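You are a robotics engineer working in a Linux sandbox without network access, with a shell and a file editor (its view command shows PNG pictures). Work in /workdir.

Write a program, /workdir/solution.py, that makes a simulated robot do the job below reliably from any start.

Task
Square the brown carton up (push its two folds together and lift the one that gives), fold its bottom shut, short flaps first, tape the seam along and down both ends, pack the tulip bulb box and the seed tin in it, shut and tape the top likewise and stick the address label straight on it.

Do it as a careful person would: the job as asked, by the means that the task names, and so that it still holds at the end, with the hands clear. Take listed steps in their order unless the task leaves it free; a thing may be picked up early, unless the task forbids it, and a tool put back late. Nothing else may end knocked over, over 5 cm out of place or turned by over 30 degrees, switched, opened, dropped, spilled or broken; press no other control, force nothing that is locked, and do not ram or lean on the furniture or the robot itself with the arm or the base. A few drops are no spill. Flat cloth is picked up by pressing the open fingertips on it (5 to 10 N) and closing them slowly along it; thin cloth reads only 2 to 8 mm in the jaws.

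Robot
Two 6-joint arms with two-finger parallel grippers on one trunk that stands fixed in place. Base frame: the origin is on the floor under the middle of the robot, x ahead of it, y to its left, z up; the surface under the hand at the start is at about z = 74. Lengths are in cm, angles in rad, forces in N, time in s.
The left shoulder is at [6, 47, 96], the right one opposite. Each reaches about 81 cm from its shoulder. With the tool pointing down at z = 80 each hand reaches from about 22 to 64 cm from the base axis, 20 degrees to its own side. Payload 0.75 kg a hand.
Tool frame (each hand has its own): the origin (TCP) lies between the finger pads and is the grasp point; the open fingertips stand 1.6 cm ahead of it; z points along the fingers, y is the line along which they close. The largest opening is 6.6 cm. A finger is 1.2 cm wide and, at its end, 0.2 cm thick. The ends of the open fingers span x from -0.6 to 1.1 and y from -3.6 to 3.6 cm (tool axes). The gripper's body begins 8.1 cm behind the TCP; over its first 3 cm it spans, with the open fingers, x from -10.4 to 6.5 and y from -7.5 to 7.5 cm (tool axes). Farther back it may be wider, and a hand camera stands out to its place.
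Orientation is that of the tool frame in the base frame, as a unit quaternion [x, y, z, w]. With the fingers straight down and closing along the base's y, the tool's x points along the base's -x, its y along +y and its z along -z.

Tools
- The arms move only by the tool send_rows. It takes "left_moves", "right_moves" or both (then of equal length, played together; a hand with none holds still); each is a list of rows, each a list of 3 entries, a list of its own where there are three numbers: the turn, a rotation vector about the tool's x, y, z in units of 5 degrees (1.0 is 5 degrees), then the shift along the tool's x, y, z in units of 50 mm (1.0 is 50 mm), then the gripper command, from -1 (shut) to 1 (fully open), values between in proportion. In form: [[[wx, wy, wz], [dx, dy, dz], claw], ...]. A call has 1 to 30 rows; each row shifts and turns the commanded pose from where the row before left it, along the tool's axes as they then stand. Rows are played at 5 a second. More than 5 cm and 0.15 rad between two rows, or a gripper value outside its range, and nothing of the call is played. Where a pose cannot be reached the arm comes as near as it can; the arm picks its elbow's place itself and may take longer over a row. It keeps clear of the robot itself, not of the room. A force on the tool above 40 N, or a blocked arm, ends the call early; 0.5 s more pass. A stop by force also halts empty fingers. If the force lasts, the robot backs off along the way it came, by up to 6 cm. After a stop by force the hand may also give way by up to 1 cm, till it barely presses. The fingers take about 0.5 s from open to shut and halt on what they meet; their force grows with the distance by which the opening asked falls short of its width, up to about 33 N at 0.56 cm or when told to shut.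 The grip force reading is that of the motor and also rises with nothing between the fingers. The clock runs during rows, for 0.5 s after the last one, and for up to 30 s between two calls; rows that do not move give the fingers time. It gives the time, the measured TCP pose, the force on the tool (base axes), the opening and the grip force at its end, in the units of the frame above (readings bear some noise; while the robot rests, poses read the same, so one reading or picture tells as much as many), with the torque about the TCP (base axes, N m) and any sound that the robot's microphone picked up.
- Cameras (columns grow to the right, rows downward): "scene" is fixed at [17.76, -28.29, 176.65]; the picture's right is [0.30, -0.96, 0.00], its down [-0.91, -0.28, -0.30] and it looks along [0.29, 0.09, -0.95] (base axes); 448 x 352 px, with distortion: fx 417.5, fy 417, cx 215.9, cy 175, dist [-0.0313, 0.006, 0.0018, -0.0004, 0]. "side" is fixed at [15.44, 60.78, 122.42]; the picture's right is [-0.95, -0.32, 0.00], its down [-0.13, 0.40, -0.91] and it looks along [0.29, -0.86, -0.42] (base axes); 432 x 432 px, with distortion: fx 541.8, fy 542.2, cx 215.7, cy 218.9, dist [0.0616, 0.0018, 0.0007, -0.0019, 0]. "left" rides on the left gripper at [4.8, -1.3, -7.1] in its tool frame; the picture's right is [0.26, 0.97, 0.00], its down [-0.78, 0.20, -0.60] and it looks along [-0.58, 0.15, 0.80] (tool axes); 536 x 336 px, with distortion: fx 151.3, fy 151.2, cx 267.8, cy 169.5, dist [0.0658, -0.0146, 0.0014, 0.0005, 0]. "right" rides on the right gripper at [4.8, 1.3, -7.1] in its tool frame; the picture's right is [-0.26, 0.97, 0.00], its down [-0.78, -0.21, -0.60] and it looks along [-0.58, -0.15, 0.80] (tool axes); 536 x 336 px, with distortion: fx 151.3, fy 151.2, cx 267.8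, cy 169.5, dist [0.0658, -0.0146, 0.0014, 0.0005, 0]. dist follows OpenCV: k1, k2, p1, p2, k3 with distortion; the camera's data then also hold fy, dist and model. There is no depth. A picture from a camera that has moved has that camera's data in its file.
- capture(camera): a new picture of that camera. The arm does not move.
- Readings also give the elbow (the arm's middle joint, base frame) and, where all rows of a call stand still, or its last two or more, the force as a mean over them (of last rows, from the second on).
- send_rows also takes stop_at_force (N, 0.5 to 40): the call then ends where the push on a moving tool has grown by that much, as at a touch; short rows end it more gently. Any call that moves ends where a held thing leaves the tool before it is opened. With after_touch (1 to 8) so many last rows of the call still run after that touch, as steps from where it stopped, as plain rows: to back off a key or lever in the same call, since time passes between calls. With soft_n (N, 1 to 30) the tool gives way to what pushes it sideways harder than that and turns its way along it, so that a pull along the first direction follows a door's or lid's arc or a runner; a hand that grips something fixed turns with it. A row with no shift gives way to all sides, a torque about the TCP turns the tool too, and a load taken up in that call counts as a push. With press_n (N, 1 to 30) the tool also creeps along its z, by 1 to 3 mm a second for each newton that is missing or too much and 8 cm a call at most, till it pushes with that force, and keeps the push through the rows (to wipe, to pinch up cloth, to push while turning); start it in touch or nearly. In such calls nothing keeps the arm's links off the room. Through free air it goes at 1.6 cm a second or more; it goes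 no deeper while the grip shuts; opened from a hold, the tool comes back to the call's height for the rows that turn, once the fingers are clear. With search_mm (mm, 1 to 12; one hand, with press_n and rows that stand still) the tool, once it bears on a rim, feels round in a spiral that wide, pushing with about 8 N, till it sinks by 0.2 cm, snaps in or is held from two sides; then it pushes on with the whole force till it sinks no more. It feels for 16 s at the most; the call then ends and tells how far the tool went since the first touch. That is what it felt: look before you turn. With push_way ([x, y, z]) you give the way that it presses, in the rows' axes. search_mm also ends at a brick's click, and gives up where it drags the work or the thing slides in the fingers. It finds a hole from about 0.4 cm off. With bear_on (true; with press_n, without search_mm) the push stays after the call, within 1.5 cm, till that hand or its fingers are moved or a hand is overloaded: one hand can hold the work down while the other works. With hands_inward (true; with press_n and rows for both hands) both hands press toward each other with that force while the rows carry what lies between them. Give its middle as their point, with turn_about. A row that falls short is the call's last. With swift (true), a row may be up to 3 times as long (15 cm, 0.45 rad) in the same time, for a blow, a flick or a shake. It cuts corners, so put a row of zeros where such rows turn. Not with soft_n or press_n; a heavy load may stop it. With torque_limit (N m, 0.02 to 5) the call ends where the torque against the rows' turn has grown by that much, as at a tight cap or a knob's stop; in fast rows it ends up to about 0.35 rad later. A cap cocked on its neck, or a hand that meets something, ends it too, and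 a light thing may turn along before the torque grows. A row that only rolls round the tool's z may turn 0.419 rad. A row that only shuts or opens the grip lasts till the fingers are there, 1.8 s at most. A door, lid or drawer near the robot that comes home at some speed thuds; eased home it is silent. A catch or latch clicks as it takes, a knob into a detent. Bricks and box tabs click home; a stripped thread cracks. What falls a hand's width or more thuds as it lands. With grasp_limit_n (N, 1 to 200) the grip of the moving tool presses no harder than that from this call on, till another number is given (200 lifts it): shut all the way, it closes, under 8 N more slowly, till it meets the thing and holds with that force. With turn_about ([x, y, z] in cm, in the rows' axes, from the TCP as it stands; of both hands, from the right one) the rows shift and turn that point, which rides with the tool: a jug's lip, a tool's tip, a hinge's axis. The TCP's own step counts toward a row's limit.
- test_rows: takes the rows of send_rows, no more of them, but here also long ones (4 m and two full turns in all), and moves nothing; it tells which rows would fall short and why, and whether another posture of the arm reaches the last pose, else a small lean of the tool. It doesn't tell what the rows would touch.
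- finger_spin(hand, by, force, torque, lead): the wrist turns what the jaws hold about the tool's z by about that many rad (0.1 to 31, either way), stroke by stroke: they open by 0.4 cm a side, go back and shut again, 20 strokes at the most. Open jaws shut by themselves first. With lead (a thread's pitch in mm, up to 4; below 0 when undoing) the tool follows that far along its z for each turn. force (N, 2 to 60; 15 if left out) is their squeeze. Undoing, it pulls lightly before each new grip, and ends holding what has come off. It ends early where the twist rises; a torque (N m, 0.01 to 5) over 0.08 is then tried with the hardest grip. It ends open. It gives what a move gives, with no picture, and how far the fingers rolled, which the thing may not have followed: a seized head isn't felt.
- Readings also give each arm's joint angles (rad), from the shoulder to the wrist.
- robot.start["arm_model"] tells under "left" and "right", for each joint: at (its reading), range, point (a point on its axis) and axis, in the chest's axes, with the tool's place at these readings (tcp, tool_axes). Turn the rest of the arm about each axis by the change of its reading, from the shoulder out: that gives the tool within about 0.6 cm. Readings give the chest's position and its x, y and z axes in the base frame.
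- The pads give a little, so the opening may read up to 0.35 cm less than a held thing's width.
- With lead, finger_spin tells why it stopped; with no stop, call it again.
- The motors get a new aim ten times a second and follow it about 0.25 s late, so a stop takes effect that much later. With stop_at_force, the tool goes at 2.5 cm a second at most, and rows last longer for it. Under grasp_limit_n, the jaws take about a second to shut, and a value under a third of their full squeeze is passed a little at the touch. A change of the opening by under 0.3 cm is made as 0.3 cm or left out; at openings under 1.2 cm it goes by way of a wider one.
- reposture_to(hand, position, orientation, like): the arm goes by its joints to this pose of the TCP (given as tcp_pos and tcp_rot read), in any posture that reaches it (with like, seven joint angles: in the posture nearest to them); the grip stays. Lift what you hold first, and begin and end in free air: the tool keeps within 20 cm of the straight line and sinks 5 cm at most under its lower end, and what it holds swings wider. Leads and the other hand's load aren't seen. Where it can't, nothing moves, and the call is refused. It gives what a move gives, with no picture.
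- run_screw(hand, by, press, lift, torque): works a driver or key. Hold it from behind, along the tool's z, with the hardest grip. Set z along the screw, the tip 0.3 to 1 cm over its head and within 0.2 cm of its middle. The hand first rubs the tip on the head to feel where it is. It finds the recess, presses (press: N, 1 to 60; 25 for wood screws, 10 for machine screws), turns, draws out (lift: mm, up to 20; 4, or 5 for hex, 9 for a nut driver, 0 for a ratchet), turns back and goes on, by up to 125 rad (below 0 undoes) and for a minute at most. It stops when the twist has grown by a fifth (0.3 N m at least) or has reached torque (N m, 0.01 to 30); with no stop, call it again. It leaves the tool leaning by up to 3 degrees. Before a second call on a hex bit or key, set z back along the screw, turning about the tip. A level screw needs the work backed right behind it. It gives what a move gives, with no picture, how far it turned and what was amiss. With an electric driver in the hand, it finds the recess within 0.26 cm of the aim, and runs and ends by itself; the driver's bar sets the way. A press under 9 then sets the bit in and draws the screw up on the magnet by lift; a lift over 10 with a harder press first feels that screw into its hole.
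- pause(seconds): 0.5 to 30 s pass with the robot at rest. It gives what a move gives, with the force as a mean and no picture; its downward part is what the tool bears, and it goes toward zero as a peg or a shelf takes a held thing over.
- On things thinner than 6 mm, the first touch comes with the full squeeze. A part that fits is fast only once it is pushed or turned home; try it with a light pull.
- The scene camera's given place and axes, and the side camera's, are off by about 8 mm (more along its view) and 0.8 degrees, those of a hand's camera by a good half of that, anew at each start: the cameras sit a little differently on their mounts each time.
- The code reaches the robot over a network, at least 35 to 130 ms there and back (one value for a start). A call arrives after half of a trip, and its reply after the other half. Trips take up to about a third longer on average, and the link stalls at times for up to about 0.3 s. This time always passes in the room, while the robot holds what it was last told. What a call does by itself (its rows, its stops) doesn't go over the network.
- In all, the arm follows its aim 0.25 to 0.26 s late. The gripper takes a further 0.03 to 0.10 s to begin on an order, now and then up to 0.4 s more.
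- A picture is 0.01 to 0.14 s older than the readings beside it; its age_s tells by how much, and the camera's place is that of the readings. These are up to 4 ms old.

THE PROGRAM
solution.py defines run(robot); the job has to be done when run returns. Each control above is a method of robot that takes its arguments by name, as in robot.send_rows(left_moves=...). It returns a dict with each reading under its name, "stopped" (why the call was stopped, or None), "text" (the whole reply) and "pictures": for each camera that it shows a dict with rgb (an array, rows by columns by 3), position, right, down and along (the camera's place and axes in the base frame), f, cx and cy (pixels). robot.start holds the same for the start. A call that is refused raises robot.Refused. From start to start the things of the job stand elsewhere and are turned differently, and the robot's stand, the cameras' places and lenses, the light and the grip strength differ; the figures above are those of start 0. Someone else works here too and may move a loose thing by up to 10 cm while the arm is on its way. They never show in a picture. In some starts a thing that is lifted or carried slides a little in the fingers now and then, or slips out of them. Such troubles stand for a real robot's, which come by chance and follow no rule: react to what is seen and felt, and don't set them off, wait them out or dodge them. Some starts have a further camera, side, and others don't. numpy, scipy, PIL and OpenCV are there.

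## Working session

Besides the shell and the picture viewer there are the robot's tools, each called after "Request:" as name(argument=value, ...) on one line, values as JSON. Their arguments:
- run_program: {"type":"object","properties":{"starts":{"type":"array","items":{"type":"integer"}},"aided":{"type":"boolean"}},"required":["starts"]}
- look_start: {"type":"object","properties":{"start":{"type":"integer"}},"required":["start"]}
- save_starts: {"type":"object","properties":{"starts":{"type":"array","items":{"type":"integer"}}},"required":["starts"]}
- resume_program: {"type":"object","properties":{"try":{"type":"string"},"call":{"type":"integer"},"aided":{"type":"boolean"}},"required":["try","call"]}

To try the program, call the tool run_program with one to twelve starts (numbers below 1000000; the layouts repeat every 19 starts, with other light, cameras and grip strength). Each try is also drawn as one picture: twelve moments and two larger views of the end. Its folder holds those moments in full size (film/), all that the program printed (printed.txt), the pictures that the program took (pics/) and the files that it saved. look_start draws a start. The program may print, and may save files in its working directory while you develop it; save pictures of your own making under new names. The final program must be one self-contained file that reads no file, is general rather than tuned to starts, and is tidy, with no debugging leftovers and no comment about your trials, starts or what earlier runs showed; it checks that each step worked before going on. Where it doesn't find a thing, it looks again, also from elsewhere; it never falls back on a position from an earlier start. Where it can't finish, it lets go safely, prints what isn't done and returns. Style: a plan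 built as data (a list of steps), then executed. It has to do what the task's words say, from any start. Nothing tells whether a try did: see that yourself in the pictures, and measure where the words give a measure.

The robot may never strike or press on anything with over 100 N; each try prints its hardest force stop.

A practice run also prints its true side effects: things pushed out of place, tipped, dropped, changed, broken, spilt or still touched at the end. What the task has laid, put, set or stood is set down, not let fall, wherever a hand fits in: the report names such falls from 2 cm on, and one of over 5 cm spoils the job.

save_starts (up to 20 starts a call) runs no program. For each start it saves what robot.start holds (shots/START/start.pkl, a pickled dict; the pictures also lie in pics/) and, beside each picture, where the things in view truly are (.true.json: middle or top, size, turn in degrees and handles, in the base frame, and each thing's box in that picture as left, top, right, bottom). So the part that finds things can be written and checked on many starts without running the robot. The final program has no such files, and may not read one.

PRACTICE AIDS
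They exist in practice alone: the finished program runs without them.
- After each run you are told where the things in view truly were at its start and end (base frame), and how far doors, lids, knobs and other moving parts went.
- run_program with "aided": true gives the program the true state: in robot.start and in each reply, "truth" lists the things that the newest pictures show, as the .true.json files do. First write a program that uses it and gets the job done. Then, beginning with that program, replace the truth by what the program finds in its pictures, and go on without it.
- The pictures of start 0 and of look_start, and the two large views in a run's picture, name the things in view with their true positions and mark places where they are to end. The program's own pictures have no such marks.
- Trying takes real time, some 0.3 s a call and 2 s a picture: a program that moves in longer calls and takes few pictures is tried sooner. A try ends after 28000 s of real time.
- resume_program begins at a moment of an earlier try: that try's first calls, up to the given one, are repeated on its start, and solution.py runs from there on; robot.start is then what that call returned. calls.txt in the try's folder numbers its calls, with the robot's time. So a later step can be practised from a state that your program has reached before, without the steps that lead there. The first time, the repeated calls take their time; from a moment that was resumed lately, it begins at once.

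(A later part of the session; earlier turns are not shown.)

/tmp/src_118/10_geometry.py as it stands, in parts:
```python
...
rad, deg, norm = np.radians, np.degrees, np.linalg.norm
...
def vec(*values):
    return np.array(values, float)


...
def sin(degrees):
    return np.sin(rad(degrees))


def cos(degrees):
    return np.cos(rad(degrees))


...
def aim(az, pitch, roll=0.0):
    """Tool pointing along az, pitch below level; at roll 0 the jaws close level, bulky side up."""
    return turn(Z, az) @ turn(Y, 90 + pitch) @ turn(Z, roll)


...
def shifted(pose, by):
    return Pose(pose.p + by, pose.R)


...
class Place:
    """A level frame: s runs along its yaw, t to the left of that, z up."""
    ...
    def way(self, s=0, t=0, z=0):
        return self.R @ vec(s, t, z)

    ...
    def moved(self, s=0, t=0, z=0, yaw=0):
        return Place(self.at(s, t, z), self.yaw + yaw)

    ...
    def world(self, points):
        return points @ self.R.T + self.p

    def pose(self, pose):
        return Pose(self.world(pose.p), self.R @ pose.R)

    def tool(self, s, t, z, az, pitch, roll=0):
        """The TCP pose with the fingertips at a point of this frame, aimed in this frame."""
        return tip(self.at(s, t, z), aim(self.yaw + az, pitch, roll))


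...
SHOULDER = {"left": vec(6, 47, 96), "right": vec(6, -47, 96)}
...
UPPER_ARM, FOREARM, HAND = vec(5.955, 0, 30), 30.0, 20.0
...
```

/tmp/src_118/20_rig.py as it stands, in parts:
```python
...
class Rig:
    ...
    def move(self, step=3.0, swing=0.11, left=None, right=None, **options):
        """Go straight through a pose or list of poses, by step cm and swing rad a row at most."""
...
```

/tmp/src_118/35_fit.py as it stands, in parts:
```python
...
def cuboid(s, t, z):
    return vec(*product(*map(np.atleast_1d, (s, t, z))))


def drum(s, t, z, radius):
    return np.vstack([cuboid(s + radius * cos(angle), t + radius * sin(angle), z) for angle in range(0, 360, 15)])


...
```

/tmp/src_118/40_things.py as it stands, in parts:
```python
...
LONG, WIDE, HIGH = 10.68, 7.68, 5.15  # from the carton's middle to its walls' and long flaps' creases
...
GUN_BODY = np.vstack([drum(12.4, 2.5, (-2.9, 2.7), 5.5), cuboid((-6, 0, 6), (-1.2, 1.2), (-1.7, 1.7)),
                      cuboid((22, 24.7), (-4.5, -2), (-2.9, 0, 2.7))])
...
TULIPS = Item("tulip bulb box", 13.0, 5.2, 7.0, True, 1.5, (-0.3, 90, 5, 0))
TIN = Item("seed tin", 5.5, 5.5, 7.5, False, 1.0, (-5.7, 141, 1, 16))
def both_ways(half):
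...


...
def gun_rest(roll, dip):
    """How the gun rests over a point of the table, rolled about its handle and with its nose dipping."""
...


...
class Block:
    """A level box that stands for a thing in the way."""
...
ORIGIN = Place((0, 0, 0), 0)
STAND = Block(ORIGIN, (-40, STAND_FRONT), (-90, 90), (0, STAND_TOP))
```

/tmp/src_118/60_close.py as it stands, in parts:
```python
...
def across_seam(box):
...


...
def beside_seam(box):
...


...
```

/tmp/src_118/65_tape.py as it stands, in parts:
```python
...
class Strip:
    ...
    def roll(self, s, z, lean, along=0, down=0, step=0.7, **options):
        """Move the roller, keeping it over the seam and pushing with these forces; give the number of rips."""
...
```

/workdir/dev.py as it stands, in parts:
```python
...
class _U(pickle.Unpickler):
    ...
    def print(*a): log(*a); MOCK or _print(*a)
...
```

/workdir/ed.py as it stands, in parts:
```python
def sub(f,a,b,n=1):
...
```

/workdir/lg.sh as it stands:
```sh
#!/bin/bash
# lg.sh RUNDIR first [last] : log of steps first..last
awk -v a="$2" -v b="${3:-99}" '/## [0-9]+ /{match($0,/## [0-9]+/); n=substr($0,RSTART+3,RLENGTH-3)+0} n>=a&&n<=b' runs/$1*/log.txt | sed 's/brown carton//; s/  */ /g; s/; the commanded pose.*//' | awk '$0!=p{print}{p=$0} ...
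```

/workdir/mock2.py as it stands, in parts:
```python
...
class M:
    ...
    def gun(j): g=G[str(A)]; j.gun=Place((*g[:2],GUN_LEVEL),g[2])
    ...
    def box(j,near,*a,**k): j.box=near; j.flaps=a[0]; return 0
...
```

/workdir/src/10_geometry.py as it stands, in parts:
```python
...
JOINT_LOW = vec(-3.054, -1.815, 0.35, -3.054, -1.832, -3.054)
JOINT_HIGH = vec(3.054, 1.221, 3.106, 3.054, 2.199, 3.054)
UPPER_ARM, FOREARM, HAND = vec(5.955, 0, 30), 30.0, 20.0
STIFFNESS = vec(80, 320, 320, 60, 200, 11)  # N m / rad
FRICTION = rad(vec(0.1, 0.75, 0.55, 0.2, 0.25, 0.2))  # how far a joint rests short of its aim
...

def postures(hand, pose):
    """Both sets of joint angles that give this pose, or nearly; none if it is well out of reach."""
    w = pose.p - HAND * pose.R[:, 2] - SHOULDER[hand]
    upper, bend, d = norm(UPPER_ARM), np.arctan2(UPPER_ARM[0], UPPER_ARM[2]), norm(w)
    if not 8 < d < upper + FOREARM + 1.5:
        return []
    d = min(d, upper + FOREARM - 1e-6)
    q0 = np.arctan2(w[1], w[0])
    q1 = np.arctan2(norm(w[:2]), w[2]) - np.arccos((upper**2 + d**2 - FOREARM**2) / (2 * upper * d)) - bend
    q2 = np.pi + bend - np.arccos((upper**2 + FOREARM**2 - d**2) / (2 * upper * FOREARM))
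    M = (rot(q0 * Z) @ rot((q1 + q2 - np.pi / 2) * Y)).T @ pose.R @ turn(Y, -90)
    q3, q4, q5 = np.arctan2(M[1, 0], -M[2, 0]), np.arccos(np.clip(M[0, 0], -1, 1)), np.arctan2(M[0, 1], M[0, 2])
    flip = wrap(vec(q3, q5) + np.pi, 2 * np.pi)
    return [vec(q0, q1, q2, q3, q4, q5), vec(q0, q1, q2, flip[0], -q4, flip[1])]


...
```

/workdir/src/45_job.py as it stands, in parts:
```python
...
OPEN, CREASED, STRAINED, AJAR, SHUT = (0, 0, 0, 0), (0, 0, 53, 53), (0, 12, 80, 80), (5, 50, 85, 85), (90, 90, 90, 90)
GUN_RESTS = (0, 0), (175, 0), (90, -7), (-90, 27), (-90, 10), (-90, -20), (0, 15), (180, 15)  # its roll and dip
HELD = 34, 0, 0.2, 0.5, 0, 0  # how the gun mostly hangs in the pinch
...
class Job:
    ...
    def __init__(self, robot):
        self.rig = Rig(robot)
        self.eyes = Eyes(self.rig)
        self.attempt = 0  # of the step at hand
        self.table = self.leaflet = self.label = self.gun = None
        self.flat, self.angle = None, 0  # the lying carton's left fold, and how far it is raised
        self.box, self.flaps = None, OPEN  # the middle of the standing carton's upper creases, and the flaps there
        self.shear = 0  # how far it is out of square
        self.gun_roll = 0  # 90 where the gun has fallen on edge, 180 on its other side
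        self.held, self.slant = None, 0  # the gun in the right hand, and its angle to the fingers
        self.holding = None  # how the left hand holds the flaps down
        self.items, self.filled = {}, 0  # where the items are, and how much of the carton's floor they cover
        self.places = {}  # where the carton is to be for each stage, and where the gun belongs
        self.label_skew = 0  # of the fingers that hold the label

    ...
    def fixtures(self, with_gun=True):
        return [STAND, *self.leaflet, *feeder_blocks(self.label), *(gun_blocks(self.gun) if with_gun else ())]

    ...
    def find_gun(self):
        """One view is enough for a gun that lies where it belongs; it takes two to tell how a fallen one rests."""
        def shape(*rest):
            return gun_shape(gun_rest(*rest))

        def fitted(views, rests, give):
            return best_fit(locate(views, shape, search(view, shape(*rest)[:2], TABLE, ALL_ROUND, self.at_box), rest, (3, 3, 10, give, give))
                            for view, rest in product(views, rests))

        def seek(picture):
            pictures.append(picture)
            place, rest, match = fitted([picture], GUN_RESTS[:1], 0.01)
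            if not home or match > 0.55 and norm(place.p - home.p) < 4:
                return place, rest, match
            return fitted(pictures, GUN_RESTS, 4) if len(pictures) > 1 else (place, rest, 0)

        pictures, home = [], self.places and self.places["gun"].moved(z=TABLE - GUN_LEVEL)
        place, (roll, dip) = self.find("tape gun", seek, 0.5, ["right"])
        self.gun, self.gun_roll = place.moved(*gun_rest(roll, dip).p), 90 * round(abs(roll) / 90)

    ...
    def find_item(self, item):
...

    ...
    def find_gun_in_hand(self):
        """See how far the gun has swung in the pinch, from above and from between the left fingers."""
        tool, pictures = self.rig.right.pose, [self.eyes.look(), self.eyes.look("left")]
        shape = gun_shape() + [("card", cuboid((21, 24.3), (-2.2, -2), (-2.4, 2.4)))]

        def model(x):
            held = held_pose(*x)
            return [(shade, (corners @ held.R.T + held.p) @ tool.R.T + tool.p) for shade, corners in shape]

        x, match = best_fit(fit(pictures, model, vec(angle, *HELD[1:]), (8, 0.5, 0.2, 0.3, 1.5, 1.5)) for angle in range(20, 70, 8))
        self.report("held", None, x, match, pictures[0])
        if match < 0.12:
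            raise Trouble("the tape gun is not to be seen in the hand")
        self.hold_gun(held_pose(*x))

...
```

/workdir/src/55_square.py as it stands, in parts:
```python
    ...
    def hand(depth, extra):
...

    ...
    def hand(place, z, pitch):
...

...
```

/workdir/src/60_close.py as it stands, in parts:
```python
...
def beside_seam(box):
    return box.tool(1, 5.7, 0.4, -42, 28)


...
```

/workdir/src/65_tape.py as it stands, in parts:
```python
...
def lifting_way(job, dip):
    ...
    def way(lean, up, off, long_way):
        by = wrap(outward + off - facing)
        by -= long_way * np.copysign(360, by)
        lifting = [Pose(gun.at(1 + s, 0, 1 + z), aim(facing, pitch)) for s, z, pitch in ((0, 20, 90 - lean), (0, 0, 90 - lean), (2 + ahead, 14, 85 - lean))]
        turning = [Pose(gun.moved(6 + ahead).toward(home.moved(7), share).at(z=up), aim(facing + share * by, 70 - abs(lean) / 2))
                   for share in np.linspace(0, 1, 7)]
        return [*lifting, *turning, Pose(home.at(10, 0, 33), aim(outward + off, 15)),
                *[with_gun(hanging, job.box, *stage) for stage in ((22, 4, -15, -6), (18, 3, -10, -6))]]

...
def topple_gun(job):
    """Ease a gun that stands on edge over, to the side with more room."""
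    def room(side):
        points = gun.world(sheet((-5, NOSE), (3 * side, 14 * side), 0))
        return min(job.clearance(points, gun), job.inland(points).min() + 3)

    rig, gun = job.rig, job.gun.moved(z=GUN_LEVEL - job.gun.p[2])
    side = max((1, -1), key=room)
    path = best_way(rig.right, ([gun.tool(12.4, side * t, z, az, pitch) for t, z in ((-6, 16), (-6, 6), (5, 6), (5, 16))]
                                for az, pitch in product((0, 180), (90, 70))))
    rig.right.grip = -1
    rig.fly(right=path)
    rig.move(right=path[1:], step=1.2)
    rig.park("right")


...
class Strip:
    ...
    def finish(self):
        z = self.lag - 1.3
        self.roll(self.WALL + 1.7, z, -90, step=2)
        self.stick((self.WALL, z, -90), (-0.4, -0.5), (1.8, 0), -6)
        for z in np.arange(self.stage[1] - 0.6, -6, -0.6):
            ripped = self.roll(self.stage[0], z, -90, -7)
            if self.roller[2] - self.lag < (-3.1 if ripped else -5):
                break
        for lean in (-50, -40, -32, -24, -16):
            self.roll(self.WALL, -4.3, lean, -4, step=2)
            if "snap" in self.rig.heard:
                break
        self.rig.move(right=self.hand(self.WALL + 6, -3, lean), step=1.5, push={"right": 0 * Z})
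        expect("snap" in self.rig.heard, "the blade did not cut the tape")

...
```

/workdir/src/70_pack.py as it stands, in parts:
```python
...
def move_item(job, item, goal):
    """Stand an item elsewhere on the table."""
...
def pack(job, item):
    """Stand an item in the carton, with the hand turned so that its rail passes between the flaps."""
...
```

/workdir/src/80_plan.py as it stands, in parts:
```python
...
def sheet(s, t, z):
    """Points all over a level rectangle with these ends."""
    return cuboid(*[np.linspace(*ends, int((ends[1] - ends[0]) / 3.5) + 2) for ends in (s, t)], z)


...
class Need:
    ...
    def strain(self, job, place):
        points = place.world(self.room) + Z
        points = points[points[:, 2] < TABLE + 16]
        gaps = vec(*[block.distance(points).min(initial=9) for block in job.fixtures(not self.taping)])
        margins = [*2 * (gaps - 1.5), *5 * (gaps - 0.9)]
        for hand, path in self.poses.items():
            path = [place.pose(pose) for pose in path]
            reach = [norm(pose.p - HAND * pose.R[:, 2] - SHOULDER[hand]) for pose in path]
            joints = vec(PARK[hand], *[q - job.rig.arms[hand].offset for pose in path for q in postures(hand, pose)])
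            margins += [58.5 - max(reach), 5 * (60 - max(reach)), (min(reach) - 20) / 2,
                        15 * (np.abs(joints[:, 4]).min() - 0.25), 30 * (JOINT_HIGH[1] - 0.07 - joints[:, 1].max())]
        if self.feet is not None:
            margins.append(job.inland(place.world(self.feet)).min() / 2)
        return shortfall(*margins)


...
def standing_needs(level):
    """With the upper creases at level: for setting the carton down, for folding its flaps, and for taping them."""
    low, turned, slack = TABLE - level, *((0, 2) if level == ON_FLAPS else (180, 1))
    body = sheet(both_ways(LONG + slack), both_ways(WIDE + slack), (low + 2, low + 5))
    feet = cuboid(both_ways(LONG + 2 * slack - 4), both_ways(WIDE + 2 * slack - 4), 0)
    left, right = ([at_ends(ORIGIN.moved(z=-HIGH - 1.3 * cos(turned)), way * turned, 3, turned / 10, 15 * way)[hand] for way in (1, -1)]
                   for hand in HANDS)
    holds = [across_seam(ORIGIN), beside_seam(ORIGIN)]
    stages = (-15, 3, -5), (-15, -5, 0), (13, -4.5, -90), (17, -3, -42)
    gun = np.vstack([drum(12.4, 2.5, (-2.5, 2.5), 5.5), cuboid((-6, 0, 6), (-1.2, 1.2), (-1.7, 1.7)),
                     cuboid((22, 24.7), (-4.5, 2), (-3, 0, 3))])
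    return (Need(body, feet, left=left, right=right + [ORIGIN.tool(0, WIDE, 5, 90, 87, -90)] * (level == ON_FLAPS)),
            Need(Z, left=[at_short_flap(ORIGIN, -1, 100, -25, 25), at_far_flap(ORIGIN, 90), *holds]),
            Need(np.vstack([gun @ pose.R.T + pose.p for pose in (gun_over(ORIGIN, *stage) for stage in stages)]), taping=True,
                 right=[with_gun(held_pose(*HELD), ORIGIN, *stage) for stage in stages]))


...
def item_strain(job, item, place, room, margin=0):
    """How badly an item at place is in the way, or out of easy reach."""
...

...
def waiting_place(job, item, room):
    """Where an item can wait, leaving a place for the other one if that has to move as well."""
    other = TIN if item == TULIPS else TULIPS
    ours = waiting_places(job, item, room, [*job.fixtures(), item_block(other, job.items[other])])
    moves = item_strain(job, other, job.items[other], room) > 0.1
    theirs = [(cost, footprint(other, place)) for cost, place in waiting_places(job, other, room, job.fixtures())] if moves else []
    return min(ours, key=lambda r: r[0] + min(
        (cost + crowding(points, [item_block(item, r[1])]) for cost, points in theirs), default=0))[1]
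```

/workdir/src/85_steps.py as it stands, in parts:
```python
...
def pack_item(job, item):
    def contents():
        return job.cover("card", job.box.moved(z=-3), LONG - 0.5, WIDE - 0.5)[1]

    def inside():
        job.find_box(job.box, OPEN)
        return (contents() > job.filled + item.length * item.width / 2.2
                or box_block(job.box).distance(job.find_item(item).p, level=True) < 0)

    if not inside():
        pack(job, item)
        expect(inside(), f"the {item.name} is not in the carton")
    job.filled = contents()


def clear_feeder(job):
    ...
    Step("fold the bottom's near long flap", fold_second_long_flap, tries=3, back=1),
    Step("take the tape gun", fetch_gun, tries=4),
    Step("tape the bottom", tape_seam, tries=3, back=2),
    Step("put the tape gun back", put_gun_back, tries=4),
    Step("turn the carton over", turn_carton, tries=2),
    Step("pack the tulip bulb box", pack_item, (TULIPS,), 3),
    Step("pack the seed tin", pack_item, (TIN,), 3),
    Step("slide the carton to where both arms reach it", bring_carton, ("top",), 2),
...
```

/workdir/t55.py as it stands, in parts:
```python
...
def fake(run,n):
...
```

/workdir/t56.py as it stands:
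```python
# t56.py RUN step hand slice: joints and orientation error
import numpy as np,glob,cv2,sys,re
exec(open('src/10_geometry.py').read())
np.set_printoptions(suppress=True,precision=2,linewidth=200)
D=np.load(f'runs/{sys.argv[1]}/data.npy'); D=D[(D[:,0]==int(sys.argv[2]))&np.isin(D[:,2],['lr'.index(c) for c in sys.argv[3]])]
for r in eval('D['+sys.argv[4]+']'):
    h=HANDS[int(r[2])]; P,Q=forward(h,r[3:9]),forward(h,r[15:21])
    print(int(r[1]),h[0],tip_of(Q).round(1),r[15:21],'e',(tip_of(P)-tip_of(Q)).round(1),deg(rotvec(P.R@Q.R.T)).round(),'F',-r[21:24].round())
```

```bash
cd /workdir && W=200 ./lg.sh 118_start89 11 12 | grep -v "see held\|see tape" | awk '/Trouble/{n++} n==0{print} n>0&&/Trouble|standing/{print}' | sed 's/| .* c=/c=/' | cut -c1-130 | head -60
```

```text
## 11 take the tape gun
 see standing carton (31.1,-15.6,-76) [ 0.5 90. 90. 90. 90. 0. 0.2] m=0.72 #319 c=[ 30.6 -15.8 86.6] yaw=-75 ez=0.00 a=[ 0. 0. -1.
== 12 call 336 t 529
## 12 tape the bottom
 [-14. 0. -5.] [-13.7 -0.2 -5.5] [-7. 4. -3.] 2.17 true [-13.6 -0.4 -5.1] lean -1 Mz 9
 [-12.6 0.1 -5. ] [-12.8 0. -5. ] [-8. 3. -3.] 2.17 true [-12.5 -0.2 -4.5] lean -2 Mz 8
RIP [-9.9 0.1 -5. ] [-10.4 -0.1 -4.8] [-11. 4. -1.] 2.23 true [-11.9 -0.2 -4.7] lean -4 Mz -84
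 [-9.9 0.1 -4.5] [-10.2 0.1 -4. ] [-5. 0. -6.] 2.24 true [-11.8 0.1 -3.9] lean -4 Mz -72
RIP [-9.9 0. -3.9] [-10.1 0.2 -3.4] [-4. -0. -7.] 2.24 true [-12. 0. -3.3] lean -5 Mz -67
RIP [-9.9 -0.1 -1.2] [-10.2 0.1 -0.6] [-1. -1. -7.] 2.24 true [-11.9 -0. -0.4] lean -5 Mz -68
 [-11.3 -0.1 -0.3] [-10.8 0.4 -0. ] [-3. 2. -5.] 2.19 true [-11.7 0.2 0.2] lean -4 Mz -3
 [-11.5 -0.3 2. ] [-11.6 -0.5 2.3] [-2. 1. -6.] 2.17 true [-11.9 -0.6 2.6] lean -6 Mz 6
 [-9. -0.1 2. ] [-9.1 -0.1 2.2] [-6. 4. -0.] 2.17 true [-9.4 -0.3 2.5] lean -6 Mz 11
RIP [-9.4 -0. 1.2] [-9.5 -0.4 1.1] [-2. 2. 2.] 2.17 true [-9.7 -0.7 1.4] lean -6 Mz 20
RIP [-7.1 0.2 1.2] [-7. -0.2 1.1] [-7. 3. 3.] 2.17 true [-7.2 -0.4 1.4] lean -7 Mz 4
RIP [-4.3 0.3 1.2] [-4.3 -0.2 1.1] [-5. 3. 3.] 2.17 true [-4.3 -0.2 1.4] lean -7 Mz 8
 [-3.7 0.4 1.2] [-3.9 -0.1 1.2] [-5. 1. 6.] 2.17 true [-3.9 -0.3 1.4] lean -7 Mz 1
 [-3.7 0.4 2.4] [-3.8 0.3 3.1] [ 2. -1. -7.] 2.17 true [-3.8 0.1 3.5] lean -8 Mz 10
 [-3.7 -1.1 2.4] [-3.7 -1. 2.8] [-4. 3. -2.] 2.17 true [-3.8 -1.2 3.1] lean -8 Mz 11
RIP [-3.7 -1.3 1.2] [-3.3 -1.7 1.1] [-5. 3. 4.] 2.17 true [-3.5 -1.8 1.4] lean -7 Mz 8
 [-1.6 -1.2 1.2] [-1.6 -1.7 1.1] [-4. 3. 2.] 2.17 true [-1.8 -1.8 1.4] lean -8 Mz 5
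 [-1. -1. 1.2] [-1.2 -1.6 1.1] [-3. 2. 4.] 2.17 true [-1.3 -1.9 1.4] lean -8 Mz 0
 [-1. -0.9 2.4] [-1.1 -1. 3.3] [ 3. -2. -7.] 2.17 true [-1.2 -1.2 3.7] lean -8 Mz 8
 [-1. -2.5 2.4] [-1. -2.5 2.8] [-4. 4. -1.] 2.17 true [-1.1 -2.7 3.1] lean -8 Mz 9
RIP [-1. -2.7 1.2] [-0.5 -3. 1.1] [-2. 1. 5.] 2.17 true [-0.5 -3.3 1.4] lean -6 Mz 15
RIP [ 1.2 -2.5 1.2] [ 1.2 -3.2 1.1] [-3. 2. 2.] 2.17 true [ 1.1 -3.3 1.4] lean -7 Mz 5
RIP [ 3.9 -2.4 1.2] [ 3.9 -2.9 1.1] [-4. 2. 4.] 2.17 true [ 3.9 -3.2 1.4] lean -7 Mz 8
RIP [ 6.7 -2.3 1.2] [ 6.7 -2.8 1.1] [-3. 2. 4.] 2.17 true [ 6.6 -3.2 1.4] lean -7 Mz 2
 [ 9.4 -2.3 1.2] [ 9.4 -2.8 1.2] [-3. 1. 4.] 2.17 true [ 9.3 -3.3 1.4] lean -7 Mz 4
 [10. -2.3 1.7] [10.1 -2.4 2. ] [-1. 2. -3.] 2.17 true [10.3 -2.8 2.3] lean -9 Mz 13
 [13.6 -2.5 2.4] [13.9 -2.3 2.2] [ 0. 0. -3.] 2.17 true [13.8 -2.7 1.6] lean -68 Mz 32
 [13.8 -2.7 -0.7] [14.1 -2.5 -1.1] [-2. -1. -3.] 2.17 true [13.8 -2.9 -1.8] lean -88 Mz 31
 [12.1 -2.8 -0.7] [11.5 -3.3 -0.9] [ 4. -0. -7.] 2.17 true [11.1 -3.7 -1.4] lean -89 Mz 35
 [11.7 -2.6 -1.2] [11. -3.3 -1.3] [ 4. -1. -2.] 2.17 true [10.6 -3.8 -2. ] lean -88 Mz 34
 [13.5 -2.3 -1.2] [13.9 -2. -1.7] [-2. -2. -2.] 2.17 true [13.6 -2.6 -2.3] lean -88 Mz 35
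 [13.5 -4.1 -1.2] [13.6 -4. -1.4] [ 2. 1. -8.] 2.17 true [13.2 -4.5 -2. ] lean -89 Mz 34
 [11.7 -4.2 -1.2] [10.8 -5.1 -1.2] [ 3. 1. -8.] 2.17 true [10.4 -5.7 -1.8] lean -89 Mz 33
 [13.5 -3.7 -1.2] [13.8 -3.8 -1.7] [-2. -1. -2.] 2.17 true [13.4 -4.3 -2.3] lean -88 Mz 38
 [13.5 -1.1 -1.2] [13.9 -0.8 -1.6] [-2. -2. -2.] 2.17 true [13.6 -1.2 -2.1] lean -88 Mz 36
 [11.7 -1.4 -1.2] [11.1 -2.1 -1.3] [ 8. 2. -7.] 2.17 true [10.8 -2.7 -1.8] lean -89 Mz 36
 [13.5 -1.1 -1.2] [13.9 -0.9 -1.7] [-2. -1. -2.] 2.17 true [13.5 -1.5 -2.3] lean -88 Mz 39
 [13.5 -5.7 -1.2] [13.7 -5.5 -1.3] [ 3. 2. -8.] 2.17 true [13.3 -6.2 -2. ] lean -88 Mz 35
 [11.7 -5.8 -1.2] [10.9 -6.8 -1.1] [ 3. 2. -7.] 2.17 true [10.5 -7.3 -1.8] lean -89 Mz 30
 [13.5 -5.4 -1.2] [13.9 -5.4 -1.7] [-3. -1. -2.] 2.17 true [13.6 -5.9 -2.3] lean -88 Mz 31
 [13.5 0.4 -1.2] [13.8 0.7 -1.6] [-3. -3. -2.] 2.17 true [13.5 0. -2.2] lean -88 Mz 34
 [11.7 0.2 -1.2] [11.1 -0.5 -1.3] [ 6. 2. -8.] 2.17 true [10.8 -1.2 -2.1] lean -88 Mz 36
Trouble with 'tape the bottom': the tape does not stick
 see standing carton (27.0,-10.8,-85) [ 0.2 90. 90. 90. 90. -0.2 -0. ] m=0.70 #470 c=[ 26.8 -10.9 87. ] yaw=-84 ez=-0.03 a=[ 0. 0.
Trouble with 'tape the bottom': the right hand cannot reach [ 19. 5. 119.]
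 see standing carton (26.9,-10.8,-85) [ 0.2 90. 90. 90. 90. -0.2 -0. ] m=0.73 #498 c=[ 26.7 -10.9 87. ] yaw=-84 ez=-0.03 a=[ 0. 0.
Trouble with 'take the tape gun': the tape gun is not to be seen in the hand
 see standing carton (26.9,-10.9,-85) [ 0.1 90. 90. 90. 90. -0.2 -0. ] m=0.72 #519 c=[ 26.6 -10.9 86.9] yaw=-84 ez=-0.03 a=[ 0. 0.
Trouble with 'tape the bottom': the right hand cannot reach [ 19. 5. 119.]
```

```bash
cd /workdir && python3 t59.py 118_start89 10 l "31.1,-15.6,91.8,-76" -3: ; python3 t59.py 118_start89 12 l "31.1,-15.6,91.8,-76" :4; python3 t56.py 118_start89 12 l :4; echo; python3 t59.py 118_start81 12 l "37.1,-11.8,91.8,-61" :4;  python3 t56.py 118_start81 12 l :4; sed -n '/^def shift_hold/,/^def [a-z]/p' src/60_close.py; grep places runs/118_start89/log.txt | cut -c1-190; grep "see label" runs/118_start89/log.txt | head -1; grep -n "capture" runs/118_start89/calls.txt | awk '$1+0>335 && $1+0<470' | wc -l;  C="(33,-12,85)" H=30 python3 t42.py 118_start89 319 470
```

```text
314 l [5.8 -1.5 1.8] e [-0.7 -0.3 -1.8] F [ -2  -1 -20]
315 l [6.1 -1.5 -0.4] e [-0.7 -0.2 0.3] F [ -4  -1 -18]
316 l [6.1 -1.5 -0.4] e [-0.9 -0.1 0.3] F [ -6  -3 -24]
361 l [6.1 -1.5 -0.4] e [-0.7 -0.2 0.3] F [ -4  -1 -18]
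362 l [0.9 4.9 1.8] e [-1.2 0.8 -2.1] F [  2  -1 -17]
363 l [0.9 4.9 1.8] e [-1.4 -0.5 -6.7] F [5 1 0]
364 l [0.9 4.9 1.8] e [-1.6 -0.9 -5.9] F [ 3  1 -1]
361 l [ 31.2 -21.9  91.4] [-1.02  1.28  0.19 -0.89  1.07  1.12] e [-0.4  0.7  0.3] [ 2.  1. -0.] F [ -2.   3. -18.]
362 l [ 36.  -15.3  93.6] [-0.87  1.24  0.19 -0.98  1.32  1.25] e [ 0.5  1.4 -2.1] [5. 6. 2.] F [ -1.  -2. -17.]
363 l [ 36.  -15.3  93.6] [-0.87  1.24  0.19 -0.98  1.32  1.25] e [-0.9  1.3 -6.7] [ 8.  4. -0.] F [ 2. -4.  0.]
364 l [ 36.  -15.3  93.6] [-0.87  1.24  0.19 -0.98  1.32  1.25] e [-1.3  1.4 -5.9] [ 8.  6. -0.] F [ 2. -3. -1.]

420 l [6.7 -1.6 0.6] e [0.1 0.4 0.4] F [  2   0 -10]
421 l [0.7 4.4 3.0] e [0.1 0.1 0.6] F [5 2 1]
422 l [0.7 4.4 3.0] e [0.1 0.0 0.1] F [ 4  1 -1]
423 l [0.7 4.4 0.7] e [0.1 0.1 0.3] F [-2 -1 -5]
420 l [ 39.  -18.4  92.4] [-0.93  0.98  0.77 -1.05  0.74  1.31] e [0.4 0.  0.4] [-0.  1.  1.] F [  1.  -2. -10.]
421 l [ 41.3 -10.3  94.8] [-0.79  0.79  1.06 -1.17  0.9   1.57] e [ 0.1 -0.   0.6] [-0. -0.  0.] F [ 4. -4.  1.]
422 l [ 41.3 -10.3  94.8] [-0.79  0.79  1.06 -1.17  0.9   1.57] e [ 0.1 -0.1  0.1] [-0.  0.  0.] F [ 3. -3. -1.]
423 l [ 41.3 -10.3  92.5] [-0.79  0.81  1.09 -1.21  0.88  1.64] e [ 0.1 -0.1  0.3] [-0.  0.  0.] F [-2.  1. -5.]
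def shift_hold(rig, hand, way, force, grip=1):
    """Lift a hand off the carton, take it over the poses of way, and press it down at the last."""
    rig.press(rows=1, **{hand: 0 * Z})
    rig.move(grip={hand: grip}, **{hand: [shifted(pose, 2.3 * Z) for pose in (rig.arms[hand].target, *way)]})
    rig.settle(hand, within=0.25)
    rig.move(step=1, **{hand: way[-1]})
    rig.press(rows=3, **{hand: -force * Z})


def hand_over_flaps(job):
   places {'gun': '(26.5,-63.5,13)', 'flat': '(32.0,-10.0,-77)', 'bottom': '(30.9,-14.7,-76)', 'packing': '(28.7,-6.4,-87)', 'top': '(30.2,-12.8,-80)'} from (30.0,-11.0,-89) leaflet [('(70.9
   see label (44.2,1.7,0)  m=1.00 #57 err [0.2 0.2] 0
46
```

View /workdir/v/a.png

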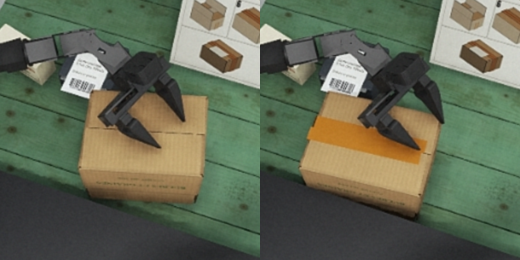

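```bash
cd /workdir && cat > /tmp/p1.py <<'E'
from ed import *
sub('10','''    if not 8 < d < upper + FOREARM + 1.5:
        return []
    d = min(d, upper + FOREARM - 1e-6)''','''    if not 8 < d < REACH + 2.2:
        return []
    d = min(d, REACH)''')
sub('10','''STIFFNESS =''','''REACH = 60.25  # from the shoulder to the wrist, with the elbow near its limit
STIFFNESS =''')
sub('10','JOINT_HIGH = vec(3.054, 1.221, 3.106, 3.054, 2.199, 3.054)','JOINT_HIGH = vec(3.054, 1.221, 2.84, 3.054, 2.199, 3.054)  # the elbow\'s limit keeps the wrist off the shoulder')
sub('60','''    return box.tool(1, 5.7, 0.4, -42, 28)''','''    pose = box.tool(1, 5.7, 0.4, -42, 28)
    return shifted(pose, -box.way(np.clip(stretch("left", pose) - 57.5, 0, 4)))''')
sub('10','''def postures(hand, pose):''','''def stretch(hand, pose):
    return norm(pose.p - HAND * pose.R[:, 2] - SHOULDER[hand])


def postures(hand, pose):''')
sub('80','reach = [norm(pose.p - HAND * pose.R[:, 2] - SHOULDER[hand]) for pose in path]','reach = [stretch(hand, pose) for pose in path]')
sub('80','''    holds = [across_seam(ORIGIN), beside_seam(ORIGIN)]
''','')
sub('80','*holds]','across_seam(ORIGIN)]')
sub('80','''    gun = np.vstack([drum(12.4, 2.5, (-2.5, 2.5), 5.5), cuboid((-6, 0, 6), (-1.2, 1.2), (-1.7, 1.7)),
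                     cuboid((22, 24.7), (-4.5, 2), (-3, 0, 3))])
''','''    gun = np.vstack([GUN_BODY, cuboid((22, 24.7), 2, (-3, 0, 3))])
''')
sub('80','int((ends[1] - ends[0]) / 3.5)','int(abs(ends[1] - ends[0]) / 3.5)')
sub('65','''            self.roll(self.WALL, -4.3, lean, -4, step=2)
            if "snap" in self.rig.heard:
                break
        self.rig.move(right=self.hand(self.WALL + 6, -3, lean), step=1.5, push={"right": 0 * Z})
''','''            give = self.lag - 0.6
            self.roll(self.WALL - 0.5 * give * cos(lean), -4.3 - give * sin(lean), lean, -4, step=2)
            if "snap" in self.rig.heard:
                break
        self.rig.move(right=[self.hand(self.WALL + 6, -3, lean), self.hand(*self.APPROACH[0])], step=1.5, push={"right": 0 * Z})
''')
sub('45','GUN_RESTS = (0, 0), (175, 0), (90, -7), (-90, 27), (-90, 10), (-90, -20), (0, 15), (180, 15)','GUN_RESTS = (0, 0), (175, 0), (90, -7), (-90, 48), (-90, 27), (-90, -20), (0, 20), (180, 20)')
sub('45','''        self.gun, self.gun_roll = place.moved(*gun_rest(roll, dip).p), 90 * round(abs(roll) / 90)''',
'''        self.gun, self.gun_roll, self.gun_dip = place.moved(*gun_rest(roll, dip).p), 90 * round(abs(roll) / 90), dip''')
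sub('45','''        self.gun_roll = 0  # 90 where the gun has fallen on edge, 180 on its other side''','''        self.gun_roll = self.gun_dip = 0  # the roll is 90 where the gun has fallen on edge, 180 on its other side''')
sub('65','gun.tool(12.4, side * t, z, az, pitch)','gun.tool(12.6 * cos(job.gun_dip + 11), side * t, z, az, pitch)')
sub('65','''aim(facing + share * by, 70 - abs(lean) / 2))
                   for share in np.linspace(0, 1, 7)]''','''aim(facing + share * by, pitch))
                   for share, pitch in np.linspace((0, 70 - abs(lean) / 2), (1, 70 + job.gun_roll / 9), 7)]''')
sub('45','return [STAND, *self.leaflet','return [STAND, MOUNT, *self.leaflet')
open('src/40_things.py','a').write('MOUNT = Block(Place(SHOULDER["right"], 0), (-12, 12), (-12, 12), (-22, 0))\n')
sub('45','if match < 0.12:','if match < 0.08:')
sub('85','fetch_gun, tries=4','fetch_gun, tries=6',0)
sub('85','put_gun_back, tries=4','put_gun_back, tries=6',0)
sub('85','''    if not inside():
        pack(job, item)''','''    if not inside():
        room = job.box.world(sheet(both_ways(LONG), both_ways(WIDE), -5))
        if item_strain(job, item, job.items[item], room) > 3:
            move_item(job, item, waiting_place(job, item, room))
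            job.find_item(item)
        pack(job, item)''')
sub('85','(TULIPS,), 3)','(TULIPS,), 5)'); sub('85','(TIN,), 3)','(TIN,), 5)')
sub('80','moves = item_strain(job, other, job.items[other], room) > 0.1','moves = not job.box and item_strain(job, other, job.items[other], room) > 0.1')
E
PYTHONPATH=. python3 /tmp/p1.py; python3 mk.py e.py; python3 - <<'E'
from t55 import *
for a in (('118_start79',615),('118_start94',734),('116_start78',654),('111_start48',697)):
    j=fake(*a); j.find_gun(); print(' ->',j.gun.p.round(1),j.gun_roll)
E
sed -n 20,100p mock2.py
```

```text
   tape gun (40.5,-32.8,-25) [ 0. -0.] 0   tape gun (40.3,-31.2,-14) [-87.  47.] 0.54 -> [ 40.3 -31.2  90.7] 90
   tape gun (46.3,-61.3,29) [0. 0.] 0   tape gun (43.0,-47.5,-25) [-90.  48.] 0.26    def load(s,last,truth,sent=None):
        s.l=dict(last); s.l.pop('pictures',0); s.l.pop('truth',0); s.l.update(stopped=None,text='',right_finger_force=float(os.environ.get('G',32))); s.truth=list(truth.values()); s.start['truth']=s.truth
        s.q={h:np.delete(s.l[h+'_joint angles'],2)*JOINT_SIGN[h] for h in HANDS}; s.p=sent or {h:forward(h,s.q[h]) for h in HANDS}
    def warn(s,what,d):
        w=where(); k=f"{s.step}.{w[0].split(':')[0] if w else ''} {what}"; s.near[k]=round(min(float(d),s.near.get(k,9)),2 if 'room' in what else 1)
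    def send_rows(s,**k):
        for i in range(max(len(k.get(h+'_moves',[])) for h in HANDS)):
          C={}
          for h in HANDS:
            for w,d,g in k.get(h+'_moves',[])[i:i+1]:
                assert norm(d)<=1.0001 and norm(w)*rad(5)<=0.1501 and abs(g)<=1,(w,d,g)
                p,R=s.p[h]; s.p[h]=Pose(p+R@np.array(d)*5,R@rot(np.array(w)*rad(5))); q=inverse(h,s.p[h],s.q[h]); s.rows+=1
                if np.abs(q-s.q[h]).max()>0.45: s.warn(h[0]+' jump room',-np.abs(q-s.q[h]).max())
                s.q[h]=q
                if room(q)<0.02: s.warn(h[0]+' room'+str(np.argmin(np.r_[np.minimum(q-JOINT_LOW,JOINT_HIGH-q),abs(q[4])-0.1])),room(q))
                s.l[h+'_gripper_width']=min(max(3.3*(g+1),s.floor(h)),4.4 if 'pin_short' in str(where()) or 'spread' in str(where()) else 9)
                j=s.job
                if j and j.label and j.gun and j.leaflet is not None:
                    C[h]=c=cloud(h,s.q[h],s.l[h+'_gripper_width']); c[:,2]+=max(0,74-c[:,2].min()); B={'stand':[STAND],'leaflet':j.leaflet}; w=(where() or [''])[0].split(':')[0]
                    if h=='right' and j.rig.right.lever.any(): g=np.vstack([drum(12.4,2.5,(-2.5,2.5),5.5),drum(23.45,-3.27,(-2.6,2.6),1.25)]); c=np.vstack([c,(g@j.held.R.T+j.held.p)@s.p[h].R.T+s.p[h].p])
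                    if w!='take_label': B['feeder']=feeder_blocks(j.label)
                    else: B['feeder']=feeder_blocks(j.label)[:1]; B['box']=[Block(j.box,both_ways(LONG+0.2),both_ways(WIDE+0.2),(-11,0.3))]
                    if w not in('take_gun','return_gun') and j.held is None: B['gun']=gun_blocks(j.gun)
                    if w!='carry': B.update({it.name[:3]:[item_block(it,p)] for it,p in j.items.items() if p.p[2]==TABLE})
                    for n,bs in B.items():
                        d=min([b.distance(c).min() for b in bs]+[9])
                        if d<(0.7 if w!='take_label' or n!='feeder' else -0.2):
                            s.warn(h[0]+' '+n,d)
                            if os.environ.get('D'): i=np.argmin(np.min([b.distance(c) for b in bs],0)); print(s.step,h,n,round(d,1),c[i].round(1),((c[i]-s.p[h].p)@s.p[h].R).round(1),s.p[h].p.round(1),file=sys.stderr)
            s.l[h+'_joint angles']=list(np.insert(s.q[h]*JOINT_SIGN[h],2,0))
          if norm(s.p['left'].p-s.p['right'].p)<30:
            A,B=[C[h] if h in C else cloud(h,s.q[h],s.l[h+'_gripper_width']) for h in HANDS]; d=cKDTree(A).query(B,distance_upper_bound=3)[0].min()
            if d<1.0: s.warn('hands',d)
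        for h in HANDS: s.l[h+'_joint angles']=list(np.insert(s.q[h]*JOINT_SIGN[h],2,0))
        s.n+=1; return dict(s.l,text='heard: rip, snap' if 'roll' in (where() or [''])[0] else '')
    def floor(s,h):
        w=[f.name for f in traceback.extract_stack()]; return 5.3 if 'carry' in w else 2.2 if h=='right' and ('take_gun' in w or 'tape_seam' in w or 'return_gun' in w) else 0
    def reposture_to(s,hand,position,orientation,like):
        s.p[hand]=Pose(np.array(position),Rotation.from_quat(orientation).as_matrix()); s.q[hand]=np.delete(like,2)*JOINT_SIGN[hand]; return s.send_rows()
    def capture(s,camera): return {'pictures':s.start['pictures'],'truth':s.truth}
    def pause(s,seconds): return dict(s.l)
if not os.environ.get('FF'): ns['STIFFNESS']=STIFFNESS*1e3; ns['SAG']=0*SAG; ns['FRICTION']=0*FRICTION
def ideal(m):
    T=m.T; J=ns['Job']
    def lying(j):
        if j.flat is None:
            n='brown carton left wall' if 'brown carton left wall' in T else 'brown carton back wall'; t=T[n]; yaw=azimuth(vec(*t['axis']))+90
            j.flat=Place(vec(*t['centre'][:2],TABLE)-(7.68 if 'left' in n else 26)*heading(yaw),wrap(yaw)); j.angle=2
    def item(j,it): t=T[it.name]; return j.items.setdefault(it,Place((*t['centre'][:2],TABLE),t['yaw']))
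    def label(j): l=T['address label']; j.label=Place(l['centre'],l['yaw']+90)
    G=json.load(open('guns.json'))
    def gun(j): g=G[str(A)]; j.gun=Place((*g[:2],GUN_LEVEL),g[2])
    J.find_lying_carton=lying; J.find_item=item; J.find_label=label; J.find_gun=gun; J.confirm_item=lambda j,it:0; J.find_gun_in_hand=lambda j:0
    def box(j,near,*a,**k): j.box=near; j.flaps=a[0]; return 0
    J.find_box=box; ns['PLAN'][0]=ns['PLAN'][0]._replace(action=lambda j:j.rig.park())
    if os.path.exists('mock_extra.py'): exec(open('mock_extra.py').read(),{**globals(),'J':J})
for A in sys.argv[1:]:
    m=M(A); ideal(m); o=io.StringIO(); t0=time.time()
    try:
        with contextlib.redirect_stdout(o): ns['run'](m)
        print(A,'calls',m.n,'rows',m.rows,f'{time.time()-t0:.0f}s',m.near,*[l for l in o.getvalue().split('\n') if l.startswith(('Trouble','GAVE'))or os.environ.get('P') and l.startswith(('   places','   az','   pinch'))],sep=' ')
    except Exception as e:
        print(A,o.getvalue()[-300:]); print(''.join(traceback.format_exception(e)[2:])[-900:])
    if os.environ.get('V'): print(o.getvalue())Traceback (most recent call last):
  File "<stdin>", line 3, in <module>
  File "<string>", line 1060, in find_gun
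  File "<string>", line 1004, in find
core.Trouble: the tape gun is not to be seen
```

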